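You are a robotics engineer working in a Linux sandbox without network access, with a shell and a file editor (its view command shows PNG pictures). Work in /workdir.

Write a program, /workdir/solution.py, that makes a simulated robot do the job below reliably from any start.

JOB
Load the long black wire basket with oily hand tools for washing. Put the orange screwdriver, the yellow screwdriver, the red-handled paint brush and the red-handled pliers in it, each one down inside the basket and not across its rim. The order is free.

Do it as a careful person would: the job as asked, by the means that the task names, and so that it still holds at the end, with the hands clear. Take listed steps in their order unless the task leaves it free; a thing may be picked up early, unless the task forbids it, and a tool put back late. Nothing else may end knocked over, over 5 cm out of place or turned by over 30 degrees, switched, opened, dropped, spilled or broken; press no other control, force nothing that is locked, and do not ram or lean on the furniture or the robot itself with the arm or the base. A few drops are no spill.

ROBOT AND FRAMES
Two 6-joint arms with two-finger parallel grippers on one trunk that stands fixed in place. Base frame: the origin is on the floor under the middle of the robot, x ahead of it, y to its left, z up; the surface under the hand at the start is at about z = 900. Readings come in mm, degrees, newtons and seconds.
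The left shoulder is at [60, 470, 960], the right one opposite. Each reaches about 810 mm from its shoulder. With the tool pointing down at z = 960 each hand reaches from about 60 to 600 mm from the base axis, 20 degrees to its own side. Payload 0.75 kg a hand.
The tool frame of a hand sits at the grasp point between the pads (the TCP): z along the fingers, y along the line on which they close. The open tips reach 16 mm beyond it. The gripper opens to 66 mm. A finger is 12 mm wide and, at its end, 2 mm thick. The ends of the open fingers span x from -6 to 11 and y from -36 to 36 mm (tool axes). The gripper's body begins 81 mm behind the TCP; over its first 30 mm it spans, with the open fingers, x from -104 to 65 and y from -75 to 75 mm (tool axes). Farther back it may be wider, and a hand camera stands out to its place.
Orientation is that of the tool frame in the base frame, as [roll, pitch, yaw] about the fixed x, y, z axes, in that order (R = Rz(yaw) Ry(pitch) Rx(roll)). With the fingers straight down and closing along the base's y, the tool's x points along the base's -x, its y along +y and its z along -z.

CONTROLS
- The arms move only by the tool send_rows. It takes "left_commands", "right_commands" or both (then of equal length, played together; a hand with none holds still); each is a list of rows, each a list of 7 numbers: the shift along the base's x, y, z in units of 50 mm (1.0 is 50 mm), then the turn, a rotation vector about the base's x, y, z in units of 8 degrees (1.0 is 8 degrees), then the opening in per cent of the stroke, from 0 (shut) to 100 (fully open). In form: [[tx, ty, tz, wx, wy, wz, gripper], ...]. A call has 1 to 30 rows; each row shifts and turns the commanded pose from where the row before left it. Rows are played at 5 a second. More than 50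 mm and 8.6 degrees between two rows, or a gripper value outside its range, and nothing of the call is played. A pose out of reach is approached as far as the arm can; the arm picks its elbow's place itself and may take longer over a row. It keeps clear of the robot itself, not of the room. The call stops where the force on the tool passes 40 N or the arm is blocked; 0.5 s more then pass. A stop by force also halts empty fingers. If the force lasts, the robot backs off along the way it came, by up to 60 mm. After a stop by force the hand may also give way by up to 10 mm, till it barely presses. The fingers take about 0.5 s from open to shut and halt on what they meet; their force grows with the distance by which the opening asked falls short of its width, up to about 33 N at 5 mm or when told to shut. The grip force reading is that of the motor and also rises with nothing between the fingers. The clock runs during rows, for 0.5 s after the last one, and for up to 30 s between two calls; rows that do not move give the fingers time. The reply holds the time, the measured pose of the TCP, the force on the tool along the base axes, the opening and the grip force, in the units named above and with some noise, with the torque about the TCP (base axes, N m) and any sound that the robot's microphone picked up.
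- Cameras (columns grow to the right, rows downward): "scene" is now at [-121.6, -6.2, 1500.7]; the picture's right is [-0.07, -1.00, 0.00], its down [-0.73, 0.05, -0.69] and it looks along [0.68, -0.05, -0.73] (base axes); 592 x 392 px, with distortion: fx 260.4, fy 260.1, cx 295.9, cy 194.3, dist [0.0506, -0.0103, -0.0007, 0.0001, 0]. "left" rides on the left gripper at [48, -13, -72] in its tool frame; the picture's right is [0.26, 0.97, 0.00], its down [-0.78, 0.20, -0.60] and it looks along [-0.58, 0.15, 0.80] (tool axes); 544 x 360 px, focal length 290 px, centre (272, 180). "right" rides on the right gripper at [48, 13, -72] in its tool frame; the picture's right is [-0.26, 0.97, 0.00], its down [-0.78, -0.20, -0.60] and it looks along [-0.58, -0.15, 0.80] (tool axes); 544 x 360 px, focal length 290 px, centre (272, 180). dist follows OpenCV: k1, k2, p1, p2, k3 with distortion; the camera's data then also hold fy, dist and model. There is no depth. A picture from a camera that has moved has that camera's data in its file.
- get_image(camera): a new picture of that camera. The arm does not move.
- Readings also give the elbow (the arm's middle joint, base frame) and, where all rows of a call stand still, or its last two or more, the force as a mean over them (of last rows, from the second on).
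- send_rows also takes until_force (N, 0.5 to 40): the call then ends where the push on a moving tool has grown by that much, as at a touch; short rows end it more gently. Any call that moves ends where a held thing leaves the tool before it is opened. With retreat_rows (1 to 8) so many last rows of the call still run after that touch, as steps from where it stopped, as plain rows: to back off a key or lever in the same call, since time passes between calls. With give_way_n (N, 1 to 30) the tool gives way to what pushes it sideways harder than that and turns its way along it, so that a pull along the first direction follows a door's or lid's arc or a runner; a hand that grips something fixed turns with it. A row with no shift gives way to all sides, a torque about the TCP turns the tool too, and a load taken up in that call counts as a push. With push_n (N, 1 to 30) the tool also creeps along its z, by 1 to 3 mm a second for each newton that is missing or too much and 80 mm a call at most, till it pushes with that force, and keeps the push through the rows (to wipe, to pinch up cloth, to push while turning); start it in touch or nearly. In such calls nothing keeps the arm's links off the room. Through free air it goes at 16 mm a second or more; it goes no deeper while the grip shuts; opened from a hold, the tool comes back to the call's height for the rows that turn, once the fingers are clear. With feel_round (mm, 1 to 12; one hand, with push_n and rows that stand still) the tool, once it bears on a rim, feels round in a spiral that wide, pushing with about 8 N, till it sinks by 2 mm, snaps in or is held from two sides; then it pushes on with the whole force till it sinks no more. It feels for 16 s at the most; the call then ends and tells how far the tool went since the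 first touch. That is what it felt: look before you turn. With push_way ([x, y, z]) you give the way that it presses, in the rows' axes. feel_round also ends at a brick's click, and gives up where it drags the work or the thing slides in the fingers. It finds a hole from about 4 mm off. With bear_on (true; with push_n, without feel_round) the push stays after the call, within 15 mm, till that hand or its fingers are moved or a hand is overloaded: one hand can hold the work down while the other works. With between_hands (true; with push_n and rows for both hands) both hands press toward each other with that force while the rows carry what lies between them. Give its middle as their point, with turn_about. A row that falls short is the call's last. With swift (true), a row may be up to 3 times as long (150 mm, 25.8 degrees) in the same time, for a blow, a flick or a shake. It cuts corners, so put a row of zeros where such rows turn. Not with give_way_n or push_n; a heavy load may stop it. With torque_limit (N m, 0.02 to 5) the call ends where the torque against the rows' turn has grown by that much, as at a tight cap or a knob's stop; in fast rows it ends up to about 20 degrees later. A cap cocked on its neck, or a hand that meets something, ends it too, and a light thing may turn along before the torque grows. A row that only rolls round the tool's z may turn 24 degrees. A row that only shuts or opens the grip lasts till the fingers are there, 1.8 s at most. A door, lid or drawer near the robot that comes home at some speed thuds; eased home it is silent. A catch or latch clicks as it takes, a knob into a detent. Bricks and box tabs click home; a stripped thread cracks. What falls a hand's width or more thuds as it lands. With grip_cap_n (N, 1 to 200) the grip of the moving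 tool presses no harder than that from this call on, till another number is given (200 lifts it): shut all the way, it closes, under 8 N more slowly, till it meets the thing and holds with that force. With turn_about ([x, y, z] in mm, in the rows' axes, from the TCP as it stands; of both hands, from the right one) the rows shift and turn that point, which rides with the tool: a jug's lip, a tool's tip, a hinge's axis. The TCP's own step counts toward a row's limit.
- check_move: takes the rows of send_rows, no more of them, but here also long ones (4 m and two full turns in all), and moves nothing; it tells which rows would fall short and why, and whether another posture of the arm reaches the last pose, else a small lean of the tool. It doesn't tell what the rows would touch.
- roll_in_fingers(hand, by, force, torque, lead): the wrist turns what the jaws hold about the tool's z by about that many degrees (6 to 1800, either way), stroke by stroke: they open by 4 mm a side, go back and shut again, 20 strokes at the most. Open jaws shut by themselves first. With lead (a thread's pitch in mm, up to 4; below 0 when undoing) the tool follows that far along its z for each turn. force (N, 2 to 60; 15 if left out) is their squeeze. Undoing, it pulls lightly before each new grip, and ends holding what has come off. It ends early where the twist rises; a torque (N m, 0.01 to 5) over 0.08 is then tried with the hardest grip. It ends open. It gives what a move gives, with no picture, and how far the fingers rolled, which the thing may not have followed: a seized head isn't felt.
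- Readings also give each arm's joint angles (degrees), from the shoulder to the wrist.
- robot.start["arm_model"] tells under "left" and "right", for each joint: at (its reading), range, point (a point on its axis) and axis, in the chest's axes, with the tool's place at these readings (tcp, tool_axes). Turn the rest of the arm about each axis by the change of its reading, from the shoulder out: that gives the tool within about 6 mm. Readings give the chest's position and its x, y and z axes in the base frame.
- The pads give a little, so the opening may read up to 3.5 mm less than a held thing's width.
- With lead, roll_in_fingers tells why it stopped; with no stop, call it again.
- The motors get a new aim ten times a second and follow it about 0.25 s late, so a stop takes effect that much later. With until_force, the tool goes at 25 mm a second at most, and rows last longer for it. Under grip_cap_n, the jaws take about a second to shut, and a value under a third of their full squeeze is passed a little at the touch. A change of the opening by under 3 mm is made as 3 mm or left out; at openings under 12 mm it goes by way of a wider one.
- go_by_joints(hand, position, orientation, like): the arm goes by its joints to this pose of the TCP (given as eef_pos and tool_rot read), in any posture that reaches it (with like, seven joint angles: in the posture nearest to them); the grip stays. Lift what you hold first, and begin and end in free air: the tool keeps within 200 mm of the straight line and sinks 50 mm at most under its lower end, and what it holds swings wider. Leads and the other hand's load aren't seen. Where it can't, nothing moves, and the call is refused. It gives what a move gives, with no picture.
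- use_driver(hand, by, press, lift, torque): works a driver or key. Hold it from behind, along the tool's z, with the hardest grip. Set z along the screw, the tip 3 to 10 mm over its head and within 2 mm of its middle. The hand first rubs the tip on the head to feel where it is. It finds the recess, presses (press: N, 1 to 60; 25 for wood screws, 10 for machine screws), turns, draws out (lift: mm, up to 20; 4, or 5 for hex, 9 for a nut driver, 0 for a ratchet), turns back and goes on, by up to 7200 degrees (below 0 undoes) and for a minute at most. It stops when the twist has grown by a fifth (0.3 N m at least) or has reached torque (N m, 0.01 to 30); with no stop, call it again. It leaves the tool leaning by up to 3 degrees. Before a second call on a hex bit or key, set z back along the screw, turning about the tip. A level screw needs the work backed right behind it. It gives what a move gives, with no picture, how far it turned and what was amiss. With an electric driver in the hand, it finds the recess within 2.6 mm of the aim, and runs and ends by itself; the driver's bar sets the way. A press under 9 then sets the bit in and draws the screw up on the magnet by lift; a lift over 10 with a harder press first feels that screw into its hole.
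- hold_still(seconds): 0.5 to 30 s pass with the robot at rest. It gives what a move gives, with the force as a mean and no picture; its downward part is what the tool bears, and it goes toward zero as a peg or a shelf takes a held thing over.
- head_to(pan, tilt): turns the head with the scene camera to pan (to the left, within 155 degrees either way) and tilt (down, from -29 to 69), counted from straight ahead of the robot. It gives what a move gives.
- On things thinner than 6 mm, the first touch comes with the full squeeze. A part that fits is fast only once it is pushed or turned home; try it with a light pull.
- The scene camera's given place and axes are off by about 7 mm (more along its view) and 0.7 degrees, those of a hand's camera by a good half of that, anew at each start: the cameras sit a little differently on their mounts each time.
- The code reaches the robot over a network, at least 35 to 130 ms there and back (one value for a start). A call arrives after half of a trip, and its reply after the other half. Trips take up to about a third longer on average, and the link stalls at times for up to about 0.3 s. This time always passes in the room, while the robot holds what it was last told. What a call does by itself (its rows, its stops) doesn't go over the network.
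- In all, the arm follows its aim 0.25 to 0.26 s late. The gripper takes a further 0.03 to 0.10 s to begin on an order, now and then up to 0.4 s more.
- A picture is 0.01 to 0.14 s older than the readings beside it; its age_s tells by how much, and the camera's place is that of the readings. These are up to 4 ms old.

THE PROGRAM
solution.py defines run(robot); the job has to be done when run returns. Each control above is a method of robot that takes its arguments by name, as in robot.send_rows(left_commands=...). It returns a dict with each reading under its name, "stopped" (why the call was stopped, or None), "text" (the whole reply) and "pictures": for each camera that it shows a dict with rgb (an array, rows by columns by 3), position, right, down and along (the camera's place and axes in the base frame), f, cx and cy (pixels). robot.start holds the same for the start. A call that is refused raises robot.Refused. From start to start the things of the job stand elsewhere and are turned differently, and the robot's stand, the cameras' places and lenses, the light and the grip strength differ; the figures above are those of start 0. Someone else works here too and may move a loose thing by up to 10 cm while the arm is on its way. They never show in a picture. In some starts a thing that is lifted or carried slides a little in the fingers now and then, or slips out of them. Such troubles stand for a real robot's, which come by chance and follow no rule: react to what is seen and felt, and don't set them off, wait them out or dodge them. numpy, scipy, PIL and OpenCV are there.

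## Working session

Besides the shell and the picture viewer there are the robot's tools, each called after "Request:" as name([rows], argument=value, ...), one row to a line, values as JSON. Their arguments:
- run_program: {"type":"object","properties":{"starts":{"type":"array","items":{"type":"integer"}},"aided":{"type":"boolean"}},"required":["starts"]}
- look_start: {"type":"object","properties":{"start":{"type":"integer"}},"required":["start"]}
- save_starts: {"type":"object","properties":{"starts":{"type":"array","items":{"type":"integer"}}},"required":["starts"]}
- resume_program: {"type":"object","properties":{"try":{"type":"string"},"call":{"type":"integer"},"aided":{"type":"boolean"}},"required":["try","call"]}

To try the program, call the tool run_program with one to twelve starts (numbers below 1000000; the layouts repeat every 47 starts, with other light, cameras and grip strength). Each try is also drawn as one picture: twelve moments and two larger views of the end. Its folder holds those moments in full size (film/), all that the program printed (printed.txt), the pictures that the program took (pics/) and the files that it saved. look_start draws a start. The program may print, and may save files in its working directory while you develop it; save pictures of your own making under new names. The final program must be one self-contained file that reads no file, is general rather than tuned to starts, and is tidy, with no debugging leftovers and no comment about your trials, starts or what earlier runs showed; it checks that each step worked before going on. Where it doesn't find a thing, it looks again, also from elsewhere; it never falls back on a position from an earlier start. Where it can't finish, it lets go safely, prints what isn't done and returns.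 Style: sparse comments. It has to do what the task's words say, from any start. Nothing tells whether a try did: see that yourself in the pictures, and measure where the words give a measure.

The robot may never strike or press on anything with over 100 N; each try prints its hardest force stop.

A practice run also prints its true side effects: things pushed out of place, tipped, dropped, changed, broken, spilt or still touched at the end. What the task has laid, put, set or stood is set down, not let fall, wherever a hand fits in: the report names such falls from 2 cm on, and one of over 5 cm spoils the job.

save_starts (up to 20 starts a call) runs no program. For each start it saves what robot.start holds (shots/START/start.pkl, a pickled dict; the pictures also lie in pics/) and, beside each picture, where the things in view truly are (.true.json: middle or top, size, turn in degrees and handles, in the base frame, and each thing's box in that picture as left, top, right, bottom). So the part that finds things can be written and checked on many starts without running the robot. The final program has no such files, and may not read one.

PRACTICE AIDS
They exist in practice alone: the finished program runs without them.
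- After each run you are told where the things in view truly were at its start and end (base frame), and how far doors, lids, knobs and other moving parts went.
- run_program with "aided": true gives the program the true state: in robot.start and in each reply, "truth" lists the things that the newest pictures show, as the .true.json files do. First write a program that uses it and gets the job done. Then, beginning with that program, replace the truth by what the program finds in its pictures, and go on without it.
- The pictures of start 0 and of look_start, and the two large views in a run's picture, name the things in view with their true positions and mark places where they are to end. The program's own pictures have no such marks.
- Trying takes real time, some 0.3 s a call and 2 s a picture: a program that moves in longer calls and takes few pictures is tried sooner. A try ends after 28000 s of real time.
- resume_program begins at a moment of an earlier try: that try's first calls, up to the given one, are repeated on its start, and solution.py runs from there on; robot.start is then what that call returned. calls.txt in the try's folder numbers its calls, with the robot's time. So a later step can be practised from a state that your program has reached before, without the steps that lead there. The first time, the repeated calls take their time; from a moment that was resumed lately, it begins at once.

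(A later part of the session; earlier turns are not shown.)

View /workdir/pics/z.png

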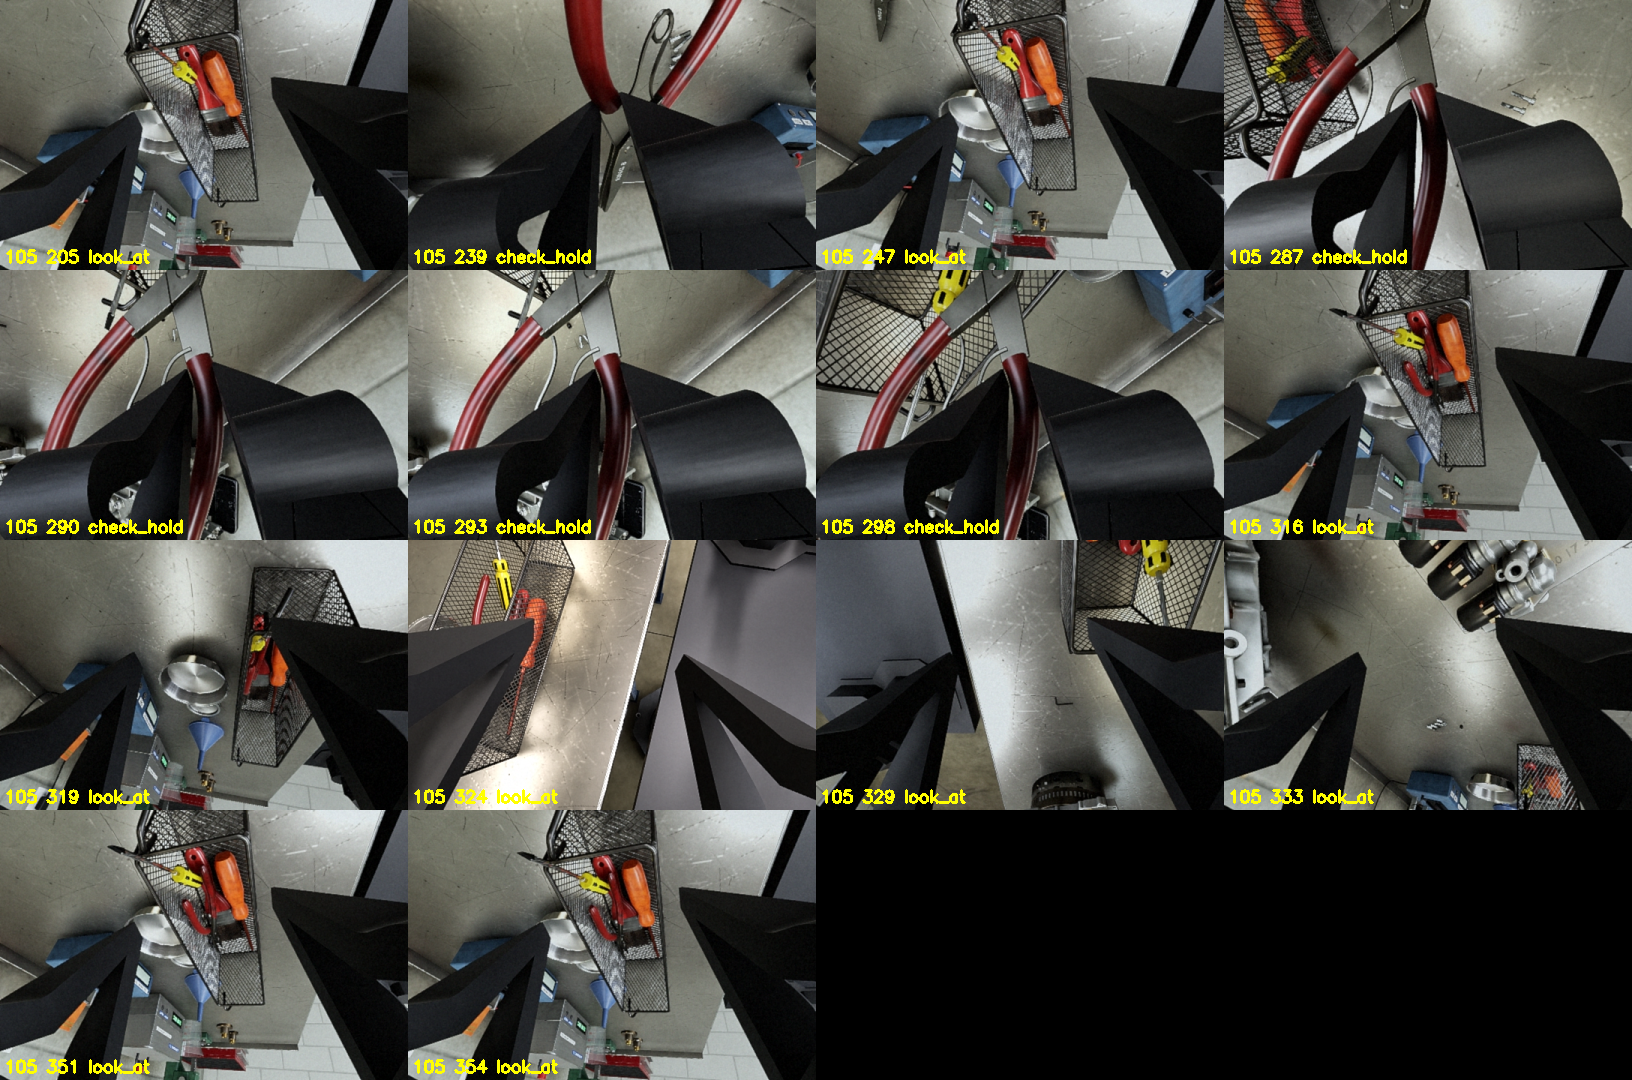

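```bash
cd /workdir && cat src/10_base.py src/20_arm.py
```

```text
"""Loads two screwdrivers, a paint brush and a pair of pliers into the wire basket."""
import itertools
from dataclasses import dataclass, replace

import cv2
import numpy as np
from scipy.ndimage import distance_transform_edt
from scipy.spatial import KDTree
from scipy.spatial.transform import Rotation

# Lengths are in mm, angles in degrees, places in the base frame.
BENCH = 900.
TRAVEL = 1072.  # the hand and its load cross the bench above this height
SIDE = {'left': 1, 'right': -1}
UP = np.array([0., 0., 1.])
DOWN = np.diag([-1., 1., -1.])
STAR = np.vstack([np.eye(3), -np.eye(3)])


def rotation(vector):
    return Rotation.from_rotvec(np.radians(vector)).as_matrix()


def turn_between(a, b):
    return np.degrees(Rotation.from_matrix(b @ a.T).as_rotvec())


def rot_x(angle):
    c, s = np.cos(np.radians(angle)), np.sin(np.radians(angle))
    return np.array([[1, 0, 0], [0, c, -s], [0, s, c]])


def rot_y(angle):
    c, s = np.cos(np.radians(angle)), np.sin(np.radians(angle))
    return np.array([[c, 0, s], [0, 1, 0], [-s, 0, c]])


def rot_z(angle):
    c, s = np.cos(np.radians(angle)), np.sin(np.radians(angle))
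    return np.array([[c, -s, 0], [s, c, 0], [0, 0, 1]])


def wrap(angle):
    return (angle + 180) % 360 - 180


def bearing(vector):
    return np.degrees(np.arctan2(vector[1], vector[0]))


def length(vector):
    return float(np.linalg.norm(vector))


def ramp(x, low, high):
    return np.clip((x - low) / (high - low), 0, 1)


class Trouble(Exception):
    """A step did not work out."""


class Blocked(Trouble):
    """A move was stopped by force."""


# ---------------------------------------------------------------- arms

UPPER_ARM, FOREARM, WRIST_TO_TCP, CRANK = 305.9, 300., 199.7, 11.31
JOINT_RANGE = np.array([[-100, -70, 2, -120, 12, -165], [100, 68, 170, 120, 122, 165]])  # for planning
JOINT_STOPS = np.array([[-172, -101, 18, -172, -102, -172], [172, 68.7, 175, 172, 124.5, 172]])  # no command goes beyond these


def shoulder(hand):
    return np.array([60., 470. * SIDE[hand], 960.])


def stretch(hand, p, R):
    return np.linalg.norm(p - R[:, 2] * WRIST_TO_TCP - shoulder(hand), axis=-1)


def within_reach(hand, p, R, limit=586):
    """The pose, drawn level toward the shoulder as far as is needed."""
    d = p - R[:, 2] * WRIST_TO_TCP - shoulder(hand)
    room = np.sqrt(max(limit ** 2 - d[2] ** 2, 1))
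    return p - d * [1, 1, 0] * max(0, 1 - room / np.hypot(d[0], d[1])), R


def hand_points(opening):
    """Points along the edges of the gripper and its cameras, in tool axes."""
    y = opening / 2
    edges = ([(-4, y + 2, 16.5), (-24, y + 28, -40), (-24, y + 28, -81), (-20, 75, -81), (27, 75, -81), (32, y + 28, -81), (32, y + 28, -40), (9, y + 2, 16.5)],
             [(35, 34, -66), (65, 34, -66), (65, 34, -100)], [(-30, 21, -96), (-104, 21, -96), (-104, 21, -135)],
             [(30, 30, -130), (30, 30, -200)], [(-30, 30, -140), (-30, 30, -200)])
    half = np.vstack([np.linspace(a, b, int(length(np.subtract(b, a)) / 14) + 2) for edge in edges for a, b in zip(edge, edge[1:])])
    return np.unique(np.vstack([half, half * [1, -1, 1]]), axis=0)


def droop(load, swing):
    """How far the points of a load, given from the TCP, may sink if it swings in the fingers by that angle."""
    return np.radians(swing) * np.hypot(load[..., 0], load[..., 1])


def forward(hand, q):
    s = -SIDE[hand]
    fore = rot_z(s * q[0]) @ rot_y(q[1] + q[2])
    R = fore @ rot_z(s * q[3]) @ rot_y(q[4]) @ rot_z(s * q[5])
    elbow = shoulder(hand) + rot_z(s * q[0]) @ rot_y(q[1] + CRANK)[:, 2] * UPPER_ARM
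    return elbow + fore[:, 2] * FOREARM + R[:, 2] * WRIST_TO_TCP, R


def inverse(hand, p, R):
    s = -SIDE[hand]
    d = p - R[:, 2] * WRIST_TO_TCP - shoulder(hand)
    bend = np.arccos(np.clip((d @ d - UPPER_ARM ** 2 - FOREARM ** 2) / (2 * UPPER_ARM * FOREARM), -1, 1))
    rise = np.arctan2(np.hypot(d[0], d[1]), d[2]) - np.arctan2(FOREARM * np.sin(bend), UPPER_ARM + FOREARM * np.cos(bend))
    heading, rise, bend = np.degrees([np.arctan2(d[1], d[0]), rise, bend])
    M = (rot_z(heading) @ rot_y(rise + bend)).T @ R
    wrist = np.degrees([s * np.arctan2(M[1, 2], M[0, 2]), np.arccos(np.clip(M[2, 2], -1, 1)), s * np.arctan2(M[2, 1], -M[2, 0])])
    return np.array([s * heading, rise - CRANK, bend + CRANK, *wrist])


def reachable(hand, p, R, limit=592):
    if stretch(hand, p, R) > limit:
        return False
    q = inverse(hand, p, R)
    return bool(np.all(q > JOINT_RANGE[0]) and np.all(q < JOINT_RANGE[1]))


def line(a, b, step, turn=6.):
    (p0, R0), (p1, R1) = a, b
    w = turn_between(R0, R1)
    n = max(1, int(np.ceil(max(length(p1 - p0) / step, length(w) / turn))))
    return [(p0 + (p1 - p0) * k / n, rotation(w * k / n) @ R0) for k in range(1, n + 1)]


class Arm:
    """One arm, commanded ahead of its target by the lag that friction leaves in each joint."""

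    def __init__(self, robot, hand):
        self.robot, self.hand = robot, hand
        self.lag = np.array([[-.4, 0., -.26, .2, -.2, -.3], [.05, 1.7, 1., .6, .35, .15]])  # turning forward, backward
        self.grip = 100.
        self.load = np.zeros((0, 3))
        self.way_out = None
        self.read(robot.start)
        self.command = self.pose

    def read(self, reply):
        get = lambda name: reply[f'{self.hand}_{name}']
        self.p = np.array(get('eef_pos'), float)
        self.R = Rotation.from_euler('xyz', get('tool_rot'), degrees=True).as_matrix()
        self.pose = self.p, self.R
        self.q = inverse(self.hand, *self.pose)
        self.opening, self.force = get('opening'), get('ft_force')

    @property
    def holding(self):
        return len(self.load) > 0 and self.opening > 3.5

    def send(self, poses):
        poses = [pose for a, b in zip([self.command, *poses], poses) for pose in line(a, b, 48, 8.3)]
        for i in range(0, len(poses), 30):
            rows = []
            for p, R in poses[i:i + 30]:
                rows.append([*map(float, (p - self.command[0]) / 50), *map(float, turn_between(self.command[1], R) / 8), self.grip])
                self.command = p, R
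            reply = self.robot.send_rows(**{f'{self.hand}_commands': rows})
            self.read(reply)
            if reply['stopped'] or 'out of reach' in reply['text']:
                self.command = self.pose
                reason = reply['stopped'] or 'the hand has not got to where it was sent'
                raise (Blocked if 'force' in reason else Trouble)(reason)

    def follow(self, path, learn=True, keen=6.):
        q, start = self.q, self.q
        lag = q - inverse(self.hand, *self.command)
        run = np.zeros(6)
        poses = []
        for pose in path:
            step = inverse(self.hand, *pose) - q
            q = q + step
            lag = np.clip(lag - keen * step, *self.lag)
            run = np.where(run * step > 0, run + step, step)
            poses.append(forward(self.hand, np.clip(q - lag, *JOINT_STOPS)))
        self.send(poses)
        if learn:
            lag = self.q - inverse(self.hand, *self.command)
            moved = (np.abs(run) > 1) | ((self.q - start) * np.sign(run) > .15)
            ahead = np.where(moved & (run > 0), lag, np.minimum(self.lag[0], lag))
            behind = np.where(moved & (run < 0), lag, np.maximum(self.lag[1], lag))
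            self.lag = np.array([np.minimum(ahead, behind - .1), behind]).clip(-4, 4)

    def glide(self, path):
        """Follows a path through free air. Near full stretch friction reads as a large force, so a stop there is not final."""
        for _ in range(4):
            try:
                return self.follow(path)
            except Blocked:
                if stretch(self.hand, *self.pose) < 555:
                    raise
                path = path[np.argmin([length(p - self.p) for p, _ in path]):]
        self.follow(path)

    def move(self, p, R=None, step=30., within=None):
        target = np.array(p, float), self.R if R is None else R
        self.follow(line(self.pose, target, step))
        for _ in range(3 if within else 0):
            if length(self.p - target[0]) < within:
                break
            self.follow([target], keen=12.)

    def parts(self):
        """Clouds of points whose hulls hold the hand, the two links and the load."""
        base, wrist = shoulder(self.hand), self.p - self.R[:, 2] * WRIST_TO_TCP
        elbow = base + rot_z(-SIDE[self.hand] * self.q[0]) @ rot_y(self.q[1] + CRANK)[:, 2] * UPPER_ARM
        links = [np.vstack([a + 65 * STAR, b + 65 * STAR]) for a, b in ((base, elbow), (elbow, wrist))]
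        return links + [self.p + (points[:, None] + 12 * STAR).reshape(-1, 3) @ self.R.T for points in (hand_points(self.opening), self.load)]

    def lowest(self, p, R, swing=0.):
        load = self.load @ R.T
        return p[2] + np.r_[hand_points(self.opening) @ R[2], load[:, 2] - droop(load, swing)].min()

    def aloft(self, p, R):
        """The pose, raised until the hand and its load are clear of everything on the bench."""
        return within_reach(self.hand, p + UP * max(0, TRAVEL - 4 - self.lowest(p, R, 22)), R, 596)

    def swing(self, p, R):
        """Moves through free air by turning each joint evenly."""
        turns = inverse(self.hand, p, R) - self.q
        at = lambda t: self.aloft(*forward(self.hand, self.q + turns * t))
        coarse = [at(t) for t in np.linspace(0, 1, 21)]
        need = max(max(length(b[0] - a[0]) / 36, length(turn_between(a[1], b[1])) / 7) for a, b in zip(coarse, coarse[1:]))
        t = np.linspace(0, 1, int(need * 26) + 3)[1:]
        self.glide(line(self.pose, coarse[0], 25) + [at(s) for s in t - np.sin(2 * np.pi * t) / 22])

    def set_opening(self, opening):
        self.grip = float(np.clip(opening / .66, 0, 100))
        self.send([self.command] * 2)

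    def let_go(self, opening):
        self.load = self.load[:0]
        self.set_opening(opening)
        self.send([self.command] * 3)

    def back_out(self):
        if self.way_out is not None:
            self.glide(line(self.pose, self.way_out, 15))
            self.way_out = None

    def park(self):
        p, R = np.array([200, 600 * SIDE[self.hand], 1180.]), rot_z(40 * SIDE[self.hand]) @ DOWN
        if length(self.p - p) > 40:
            self.swing(p, R)

    def touch_down(self, p, R, expected):
        """Advances the fingers from p in small steps until they stop sinking; above the expected height it may be friction."""
        step = np.clip(length(p - shoulder(self.hand)) / 125, 1.5, 3)  # the arm is stiffer close in
        stalled = 0
        for z in np.arange(p[2] - step, expected - 28, -step):
            before = self.pose
            try:
                self.follow([(p + R[:, 2] * (z - p[2]) / R[2, 2], R)], learn=False)
            except Blocked:
                if before[0][2] > expected + 10:
                    raise
                return self.move(*before, step=6)
            stalled = stalled + 1 if before[0][2] - self.p[2] < .4 * step else 0
            behind = (self.p[2] - z) / step
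            if (stalled >= 2 and behind > 1.5 + 2.2 * ramp(self.p[2] - expected, 3, 7)) or (stalled and self.force[2] > 28):
                return self.follow([self.pose], learn=False)
        raise Trouble('the bench was not felt')
```

```bash
cd /workdir && cat src/30_view.py src/40_tools.py
```

```text
# ---------------------------------------------------------------- pictures

# Outline of one finger as its hand camera sees it, in tool axes; y counts from the pad.
FINGER = np.array([[14.4, 20.7, -21.6], [7.2, .9, 18.], [-2.5, .4, 16.7], [-19.1, 5., -26.6]])


def lookup(image, uv):
    flat = uv.reshape(-1, uv.shape[-2], 2).clip(-50, 5000).astype(np.float32)
    return cv2.remap(image, flat[..., 0], flat[..., 1], cv2.INTER_LINEAR).reshape(uv.shape[:-1])


class View:
    """An undistorted picture with its camera, its log brightness and its colours."""

    def __init__(self, picture):
        self.f, self.centre = picture['f'], np.array([picture['cx'], picture['cy']])
        self.place = np.array(picture['position'], float)
        self.axes = Rotation.from_matrix(np.array([picture['right'], picture['down'], picture['along']], float).T).as_matrix()
        rgb = np.array(picture['rgb'], np.float32)
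        self.free = np.ones(rgb.shape[:2], np.float32)
        self.hand = None  # the pose of the hand that carries the camera
        if 'dist' in picture:
            K = np.array([[self.f, 0, self.centre[0]], [0, picture['fy'], self.centre[1]], [0, 0, 1]])
            square = K.copy()
            square[1, 1] = self.f
            rgb, self.free = (cv2.undistort(a, K, np.array(picture['dist'], float), None, square) for a in (rgb, self.free))
        self.light = np.log(rgb.mean(2) + 25)
        top = rgb.max(2)
        grey = (top > 60) & (top < 235) & (top - rgb.min(2) < .4 * top)
        if grey.sum() > 500:
            rgb /= np.median(rgb[grey] / rgb[grey].mean(1, keepdims=True), 0)
        self.hsv = cv2.cvtColor(cv2.GaussianBlur(rgb, (0, 0), .6), cv2.COLOR_RGB2HSV)

    def pixels_in(self, size, point):
        return int(size * self.f / length(point - self.place)) | 1

    def paint(self, tool, near):
        """How surely each pixel has the colour of the tool's handle, from 0 to 1."""
        h, s, v = self.hsv.transpose(2, 0, 1)
        off = np.maximum(tool.hues[0] - wrap(h), wrap(h) - tool.hues[1])
        sure = (ramp(off, 8, 0) * ramp(s / tool.saturation, .35, .8) * ramp(s * v, 10, 28)).astype(np.float32)
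        return cv2.morphologyEx(sure, cv2.MORPH_CLOSE, np.ones((max(3, self.pixels_in(6, near)),) * 2)) * self.free

    def shifted(self, shift, turn=np.zeros(3), about=np.zeros(3)):
        other = object.__new__(View)
        T = rotation(turn)
        other.__dict__.update(self.__dict__, axes=T @ self.axes, place=about + shift + T @ (self.place - about))
        return other

    def without(self, points, rim=1):
        other = self.shifted(np.zeros(3))
        other.free = self.free.copy()
        other.cover(other.free, points, 0, rim)
        return other

    def project(self, points):
        c = (points - self.place) @ self.axes
        return c[..., :2] / np.maximum(c[..., 2:], 1e-3) * self.f + self.centre

    def sample(self, image, points):
        return lookup(image, self.project(points))

    def cover(self, image, points, value, rim=1):
        """Paints the convex hull of the points into an image."""
        points = points[(points - self.place) @ self.axes[:, 2] > 20]
        if len(points):
            hull = cv2.convexHull(self.project(points).clip(-3000, 3000).astype(np.int32))
            cv2.fillConvexPoly(image, hull, value)
            cv2.polylines(image, [hull], True, value, rim)


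class HandCamera:
    """Takes pictures and finds, from the fingers in them, how the camera sits on its mount."""
    SHIFTS = np.stack(np.meshgrid(*[np.arange(-9, 9.1, .75)] * 2, np.arange(-12, 12.1, 1.5)), -1).reshape(-1, 3)

    def __init__(self, arm):
        self.arm = arm
        view = View(arm.robot.start['pictures'][arm.hand])
        self.place, self.axes = (view.place - arm.p) @ arm.R, arm.R.T @ view.axes
        self.votes = -.02 * (self.SHIFTS ** 2).sum(1)
        self.first = self.study(view, True)

    def fingers(self):
        return [(FINGER + [0, self.arm.opening / 2, 0]) * [1, side, 1] for side in (-1, 1)]

    def pixels(self, view, points, shift):
        c = (points - self.place - shift) @ self.axes
        return c[..., :2] / c[..., 2:] * view.f + view.centre

    def calibrate(self, view):
        light = cv2.GaussianBlur(view.light, (0, 0), 1.)
        for outline in self.fingers():
            inner = self.pixels(view, outline, 0).mean(0)
            for a, b, n in zip(outline, outline[1:], (12, 5, 12)):
                points = a + np.linspace(.1, .9, n)[:, None] * (b - a)
                uv = self.pixels(view, points, 0)
                out = (uv[-1] - uv[0])[::-1] * [1, -1]
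                out *= 1.5 * np.sign(out @ (uv[0] - inner)) / length(out)
                uv = self.pixels(view, points, self.SHIFTS[:, None])
                self.votes += np.clip(lookup(light, uv + out) - lookup(light, uv - out), -.3, .9).sum(1)

    def look(self, empty=True):
        return self.study(View(self.arm.robot.get_image(camera=self.arm.hand)['pictures'][self.arm.hand]), empty)

    def study(self, view, empty):
        if empty:
            self.calibrate(view)
        shift = self.SHIFTS[self.votes.argmax()]
        for outline in self.fingers():
            uv = self.pixels(view, outline, shift)
            wedge = np.array([uv[1] + 6 * (uv[0] - uv[1]), uv[1], uv[2], uv[2] + 6 * (uv[3] - uv[2])]).astype(np.int32)
            cv2.fillPoly(view.free, [wedge], 0)
            cv2.polylines(view.free, [wedge], True, 0, 9)
        R = view.axes @ self.axes.T
        view.hand = view.place - R @ self.place, R
        return view.shifted(R @ shift)


# ---------------------------------------------------------------- the tools


def symmetric(*profile):
    half = np.array(profile, float)
    return np.vstack([half, half[::-1] * [1, -1]])


def bent_rod(*profile):
    rod = np.array(profile, float)
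    tangent = np.gradient(rod[:, :2], axis=0)
    side = tangent[:, ::-1] * [-1, 1] / np.linalg.norm(tangent, axis=1, keepdims=True) * rod[:, 2:]
    return np.vstack([rod[:, :2] + side, (rod[:, :2] - side)[::-1]])


def outline(polygons, spacing):
    """Evenly spaced points round the polygons, with their outward normals."""
    points, normals = [], []
    for polygon in polygons:
        loop = np.vstack([polygon, polygon[:1]])
        way = np.r_[0, np.cumsum(np.linalg.norm(np.diff(loop, axis=0), axis=1))]
        at = lambda s: np.stack([np.interp(s % way[-1], way, loop[:, i]) for i in range(2)], -1)
        s = np.arange(0, way[-1], spacing)
        tangent = at(s + 1.5) - at(s - 1.5)
        sense = np.sign(cv2.contourArea(polygon.astype(np.float32), True))
        points.append(at(s))
        normals.append(sense * tangent[:, ::-1] * [1, -1] / np.linalg.norm(tangent, axis=1, keepdims=True))
    return tuple(np.pad(np.vstack(a), ((0, 0), (0, 1))) for a in (points, normals))


@dataclass(eq=False)
class Tool:
    """Shape of a tool, with x along it toward its working end and the origin at its neck or pivot."""
    name: str
    hues: tuple
    saturation: float
    handle: list
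    blade: np.ndarray
    height: float  # of its axis over the bench
    roundness: float
    grips: list  # best first: x, y, direction and width of the part to take, and whether the tool can be carried by it
    lean: float  # the most that the fingers may lean across the handle and still hold it firmly
    balance: float  # x of its centre of mass
    roll: float = 4.  # how far it may roll between the fingers
    doubt: float = .08  # how much better a new pose in the hand has to fit than the old one
    slack: float = 21.  # how much wider than the handle the fingers open to take it

    def __post_init__(self):
        self.edge, self.normals = outline(self.handle, 3.)
        (handle, normals), (blade, _) = outline(self.handle, 12.), outline([self.blade], 12.)
        self.balls = np.vstack([handle - .9 * self.roundness * normals, blade])
        self.radii = np.r_[np.full(len(handle), self.roundness), np.full(len(blade), 1.)]
        self.area = sum(cv2.contourArea(p.astype(np.float32)) for p in self.handle)
        self.shells = [(outline([polygon], 12.)[0][:, None] + STAR * size).reshape(-1, 3)
                       for polygon, size in [(p, [3, 3, self.height]) for p in self.handle] + [(self.blade, 7)]]

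    def forms(self, grip):
        """The shapes it can take about the part to be gripped: a second handle may swing toward that one."""
        if len(self.handle) == 1:
            return [self]
        side = 1 if grip[1] < 0 else -1
        loose, still = self.handle[::side]
        return [replace(self, handle=[still, loose @ rot_z(side * angle)[:2, :2].T]) for angle in (0, 5, 10, 16, 22)]


PLIERS_GRIP = bent_rod((-36, 19.5, 5.5), (-50, 27, 6), (-65, 34, 6.3), (-80, 38.6, 6.5), (-100, 41.5, 6.5), (-120, 43.7, 6.3), (-138, 45.7, 5.5), (-146, 46.5, 2))
ORANGE = Tool('orange screwdriver', (16, 36), .85,
              [symmetric((-98, 7), (-92, 13), (-84, 15.5), (-30, 15.5), (0, 10.7), (12, 13.5), (26, 14), (34, 11), (36, 5))],
              symmetric((40, 3.5), (158, 3.3)), height=17, roundness=15.5, grips=[(-2, 0, 0, 28, True)], lean=30, balance=0)
YELLOW = Tool('yellow screwdriver', (49, 67), .65,
              [symmetric((-68, 6), (-65, 10.3), (-5, 10.5), (0, 8), (4, 10.5), (14, 10.5), (18, 6))],
              symmetric((24, 2.5), (139, 2.3)), height=12, roundness=10, grips=[(0, 0, 0, 20, True)], lean=15, balance=5, doubt=.3)
BRUSH = Tool('paint brush', (-9, 9), .72,
             [symmetric((-75, 2), (-72, 8.5), (-65, 13.5), (-55, 15.3), (-40, 15.3), (-20, 12.2), (-2, 9.3), (7, 10), (20, 14.7), (35, 20.8), (45, 22.7), (51, 23))],
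             symmetric((56, 24.5), (145, 25)), height=9, roundness=4, grips=[(5, 0, 0, 23, True)], lean=5, balance=35)
BRUSH.edge[BRUSH.edge[:, 0] > 50.5, 2] = 7  # the ferrule's border shows on the top face
PLIERS = Tool('pliers', (-9, 9), .65, [PLIERS_GRIP, PLIERS_GRIP * [1, -1]],
              symmetric((-33, 24), (-6, 9.5), (8, 10), (72, 2)), height=7, roundness=6.5,
              grips=[(-44, -24, 29, 13, True), (-66, 35, -22, 13, True), (-44, 24, -29, 13, True), (2, 0, 0, 20, False)],
              lean=8, balance=-30, roll=16, slack=19)
TOOLS = ORANGE, BRUSH, YELLOW, PLIERS


@dataclass
class Sighting:
    point: np.ndarray
    axes: np.ndarray
    seen: float = 0.  # share of the handle's outline that is in view
    match: float = 0.  # how well that part of it follows a colour edge
    strain: float = 0.
    fill: float = 0.
    score: float = 0.
    level: float = BENCH  # of what it lies on
    upright: bool = False

    @property
    def yaw(self):
        return wrap(bearing(self.axes[:, 1]) - 90)

    @property
    def clear(self):
        return self.match > .45 and self.seen > .15

    @property
    def plain(self):
        return self.match > .6 and self.seen > .7 and self.fill > .3

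    def points(self, tool):
        return self.point + tool.balls @ self.axes.T

    def middle(self, tool):
        return self.point + self.axes @ tool.edge.mean(0)


def best_of(finds):
    return max(filter(None, finds), key=lambda find: find.score, default=None)


def stencil(tool, yaw, cell):
    """Masks of the handle and of a band round it, as seen from above."""
    polygons = [np.pad(p, ((0, 0), (0, 1))) @ rot_z(yaw).T for p in tool.handle]
    low = np.vstack(polygons).min(0)[:2] - 14
    size = np.ceil((np.vstack(polygons).max(0)[:2] + 14 - low) / cell).astype(int)
    inside = np.zeros(size[::-1] * 4, np.float32)
    cv2.fillPoly(inside, [np.rint((p[:, :2] - low) / cell * 4).astype(np.int32) for p in polygons], 1)
    gap = cv2.distanceTransform((1 - inside).astype(np.uint8), cv2.DIST_L2, 3) * cell / 4
    band = ((gap > 3) & (gap < 13)).astype(np.float32)
    return [cv2.resize(a, tuple(size), interpolation=cv2.INTER_AREA) for a in (inside, band)], low + cell / 2


def candidates(view, tool, paint, low, high, yaws, level, cell=3.):
    xs, ys = (np.arange(low[i] - 150, high[i] + 150, cell) for i in range(2))
    grid = np.stack([*np.meshgrid(xs, ys), np.full((len(ys), len(xs)), level + tool.height)], -1)
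    colour, free = view.sample(paint, grid), view.sample(view.free, grid)
    found = []
    for yaw in yaws:
        (inside, band), corner = stencil(tool, yaw, cell)
        table = cv2.matchTemplate(colour, 1.35 * inside - band, cv2.TM_CCORR) - .35 * cv2.matchTemplate(free, inside, cv2.TM_CCORR)
        x, y = xs[:table.shape[1]] - corner[0], ys[:table.shape[0]] - corner[1]
        table[:, (x < low[0]) | (x > high[0])] = table[(y < low[1]) | (y > high[1])] = -1e9
        j, i = np.unravel_index(table.argmax(), table.shape)
        found.append((table[j, i] / inside.sum(), x[i], y[j], yaw))
    best = []
    for score, x, y, yaw in sorted(found, reverse=True):
        if score > .06 and all(abs(wrap(yaw - b[2])) > 40 for b in best):
            best.append((score, np.array([x, y, level + tool.height]), yaw))
    return best[:4]


def moved(pose, pivot, change):
    """The pose after a shift and a turn in the pivot's axes."""
    T = pivot[1] @ rotation(change[3:]) @ pivot[1].T
    return pivot[0] + pivot[1] @ change[:3] + T @ (pose[0] - pivot[0]), T @ pose[1]


def silhouette(view, tool, pose):
    X, n = pose[0] + tool.edge @ pose[1].T, tool.normals @ pose[1].T
    sight = (X - view.place) / np.linalg.norm(X - view.place, axis=1, keepdims=True)
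    rim = n - sight * (n * sight).sum(1, keepdims=True)
    rim /= np.linalg.norm(rim, axis=1, keepdims=True)
    return X + tool.roundness * (rim - n), rim


def contrast(view, paint, points, across):
    """Fall of the colour across each of the points, and whether both sides are in view."""
    uv = view.project(np.array([points - across, points + across]))
    seen = lookup(view.free, uv).min(0) > .99
    return -np.diff(lookup(paint, uv), axis=0)[0] * seen, seen


def fit_outline(view, tool, paint, pose, pivot, spread, start=np.zeros(6)):
    """Pulls the handle's outline onto the colour edge, by shifts and turns in the pivot's axes."""
    rim = lambda change: silhouette(view, tool, moved(pose, pivot, change))
    state, weight = np.array(start, float), np.array(spread, float) ** -2
    pixel = length(pose[0] - view.place) / view.f
    for reach in (7, 5, 4, 3, 2, 1.5):
        X, n = rim(state)
        d = np.linspace(-1, 1, 25) * max(reach, 1.5 * pixel)
        gap = max(1.2 * pixel, .8)
        step, _ = contrast(view, paint, X[:, None] + d[:, None] * n[:, None], gap * n[:, None])
        peak = np.maximum(step - .7 * step.max(1, keepdims=True), 0) * np.exp(-(d / d[-1]) ** 2)
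        miss = (peak * d).sum(1) / (peak.sum(1) + 1e-6)
        J = np.stack([((rim(state + e * .1)[0] - X) * n).sum(1) * 10 for e in np.eye(6)], 1)
        w = ramp(step.max(1), .15, .5) / (1 + (miss / (.5 * d[-1])) ** 2) / (2 * gap) ** 2
        state += np.linalg.solve(J.T * w @ J + np.diag(weight), J.T @ (w * miss) - weight * state)

    X, n = rim(state)
    step, seen = contrast(view, paint, X, max(3., 1.3 * pixel) * n)
    return Sighting(*moved(pose, pivot, state), seen.mean(), step.sum() / max(seen.sum(), 1), weight @ state ** 2)


def blade_evidence(view, tool, sighting):
    """Contrast along the bare part, which tells the tool's two ends apart."""
    points, normals = outline([tool.blade], 3.)
    quarters = [(side * normals[:, 1] > .7) & (half * (points[:, 0] - points[:, 0].mean()) > 0) for side in (-1, 1) for half in (-1, 1)]
    gap = max(2., length(sighting.point - view.place) / view.f)
    best = -1
    for yaw, aside in itertools.product(np.arange(-6, 6.1), (-2, 0, 2)):
        X = sighting.point + (points + [0, aside, 0] + np.array([-gap, gap])[:, None, None] * normals) @ (sighting.axes @ rot_z(yaw)).T
        seen = view.sample(view.free, X).min(0) > .99
        step = np.clip(np.diff(view.sample(view.light, X), axis=0)[0], -.25, .25) * seen
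        best = max(best, (sum(abs(step[q].sum()) for q in quarters) / .25 - .4 * seen.sum()) / max(seen.sum(), 20))
    return best


def likelihood(view, tool, s):
    return s.seen ** .5 * (s.match - .25) + .5 * blade_evidence(view, tool, s) - .005 * s.strain


def find_tool(view, tool, low, high, yaws=range(0, 360, 6), level=BENCH, guess=None):
    """The best sighting of the tool lying level with its origin between two corners, or None."""
    paint = view.paint(tool, np.r_[(low + high) / 2, level])
    rise, slope = (4., 3.) if view.hand else (1., .3)
    leads = candidates(view, tool, paint, low, high, yaws, level)
    if guess and leads:
        leads.append((leads[0][0], guess.point, guess.yaw))
    found = []
    for fill, point, yaw in leads:
        s = fit_outline(view, tool, paint, (point, rot_z(yaw)), (point, np.eye(3)), (30, 30, rise, slope, slope, 20))
        s.fill, s.level = fill, level
        s.score = fill + likelihood(view, tool, s)
        found.append(s)
    return best_of(found)


def find_standing(view, tool, near):
    """The best sighting of a round tool that stands on its butt near a point."""
    point, axes = np.r_[near[:2], BENCH - tool.edge[:, 0].min()], rot_z(bearing(near - view.place)) @ rot_y(-90)
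    paint = view.paint(tool, point)
    points = point + np.array(list(itertools.product(range(-140, 141, 5), range(-140, 141, 5), [0])))
    X, n = silhouette(view, tool, (point, axes))
    step, seen = contrast(view, paint, X - point + points[:, None], 5 * n)
    point = points[(step - .25 * seen).sum(1).argmax()]
    s = fit_outline(view, tool, paint, (point, axes), (point, np.eye(3)), (20, 20, 4, 2, 2, 1))
    s.score, s.upright = likelihood(view, tool, s), True
    return s


def find_in_hand(view, tool, pose, way):
    """The best sighting of the held tool, which may have slid, swung or rolled from that pose; way is that of the gripped part."""
    tcp, R = view.hand
    paint = view.paint(tool, tcp)
    along = pose[1] @ rot_z(way)[:, 0]
    across = np.cross(along, R[:, 1])
    across /= length(across)
    pivot = tcp, np.array([along, np.cross(across, along), across]).T
    spread = np.array([10, 2, 4, tool.roll, 16, 3])
    merit = lambda seen, match, strain: seen ** .5 * (match - .3) - .006 * strain

    slides = np.array(list(itertools.product(range(-30, 31, 6), [0], (-5, 0, 5))))
    starts = []
    for roll, swing in itertools.product(np.arange(-2.5, 2.6, .5) * tool.roll if tool.roll > 8 else [0], range(-60, 61, 6)):
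        changes = np.c_[slides, np.tile([roll, swing, 0], (len(slides), 1))]
        X, n = silhouette(view, tool, moved(pose, pivot, np.array([0, 0, 0, roll, swing, 0])))
        step, seen = contrast(view, paint, X + (slides @ pivot[1].T)[:, None], 4.5 * n)
        merits = merit(seen.mean(1), step.sum(1) / np.maximum(seen.sum(1), 1), ((changes / spread) ** 2).sum(1))
        starts.append((merits.max(), changes[merits.argmax()]))
    starts.sort(key=lambda start: -start[0])
    found = [fit_outline(view, tool, paint, pose, pivot, spread, change) for _, change in starts[:6]]
    stayed = fit_outline(view, tool, paint, pose, pivot, spread / 3)
    for s in found + [stayed]:
        s.score = merit(s.seen, s.match, s.strain) + tool.doubt * (s is stayed and s.match > .35) * ramp(s.strain, 8, 3)
    return best_of(found + [stayed])
```

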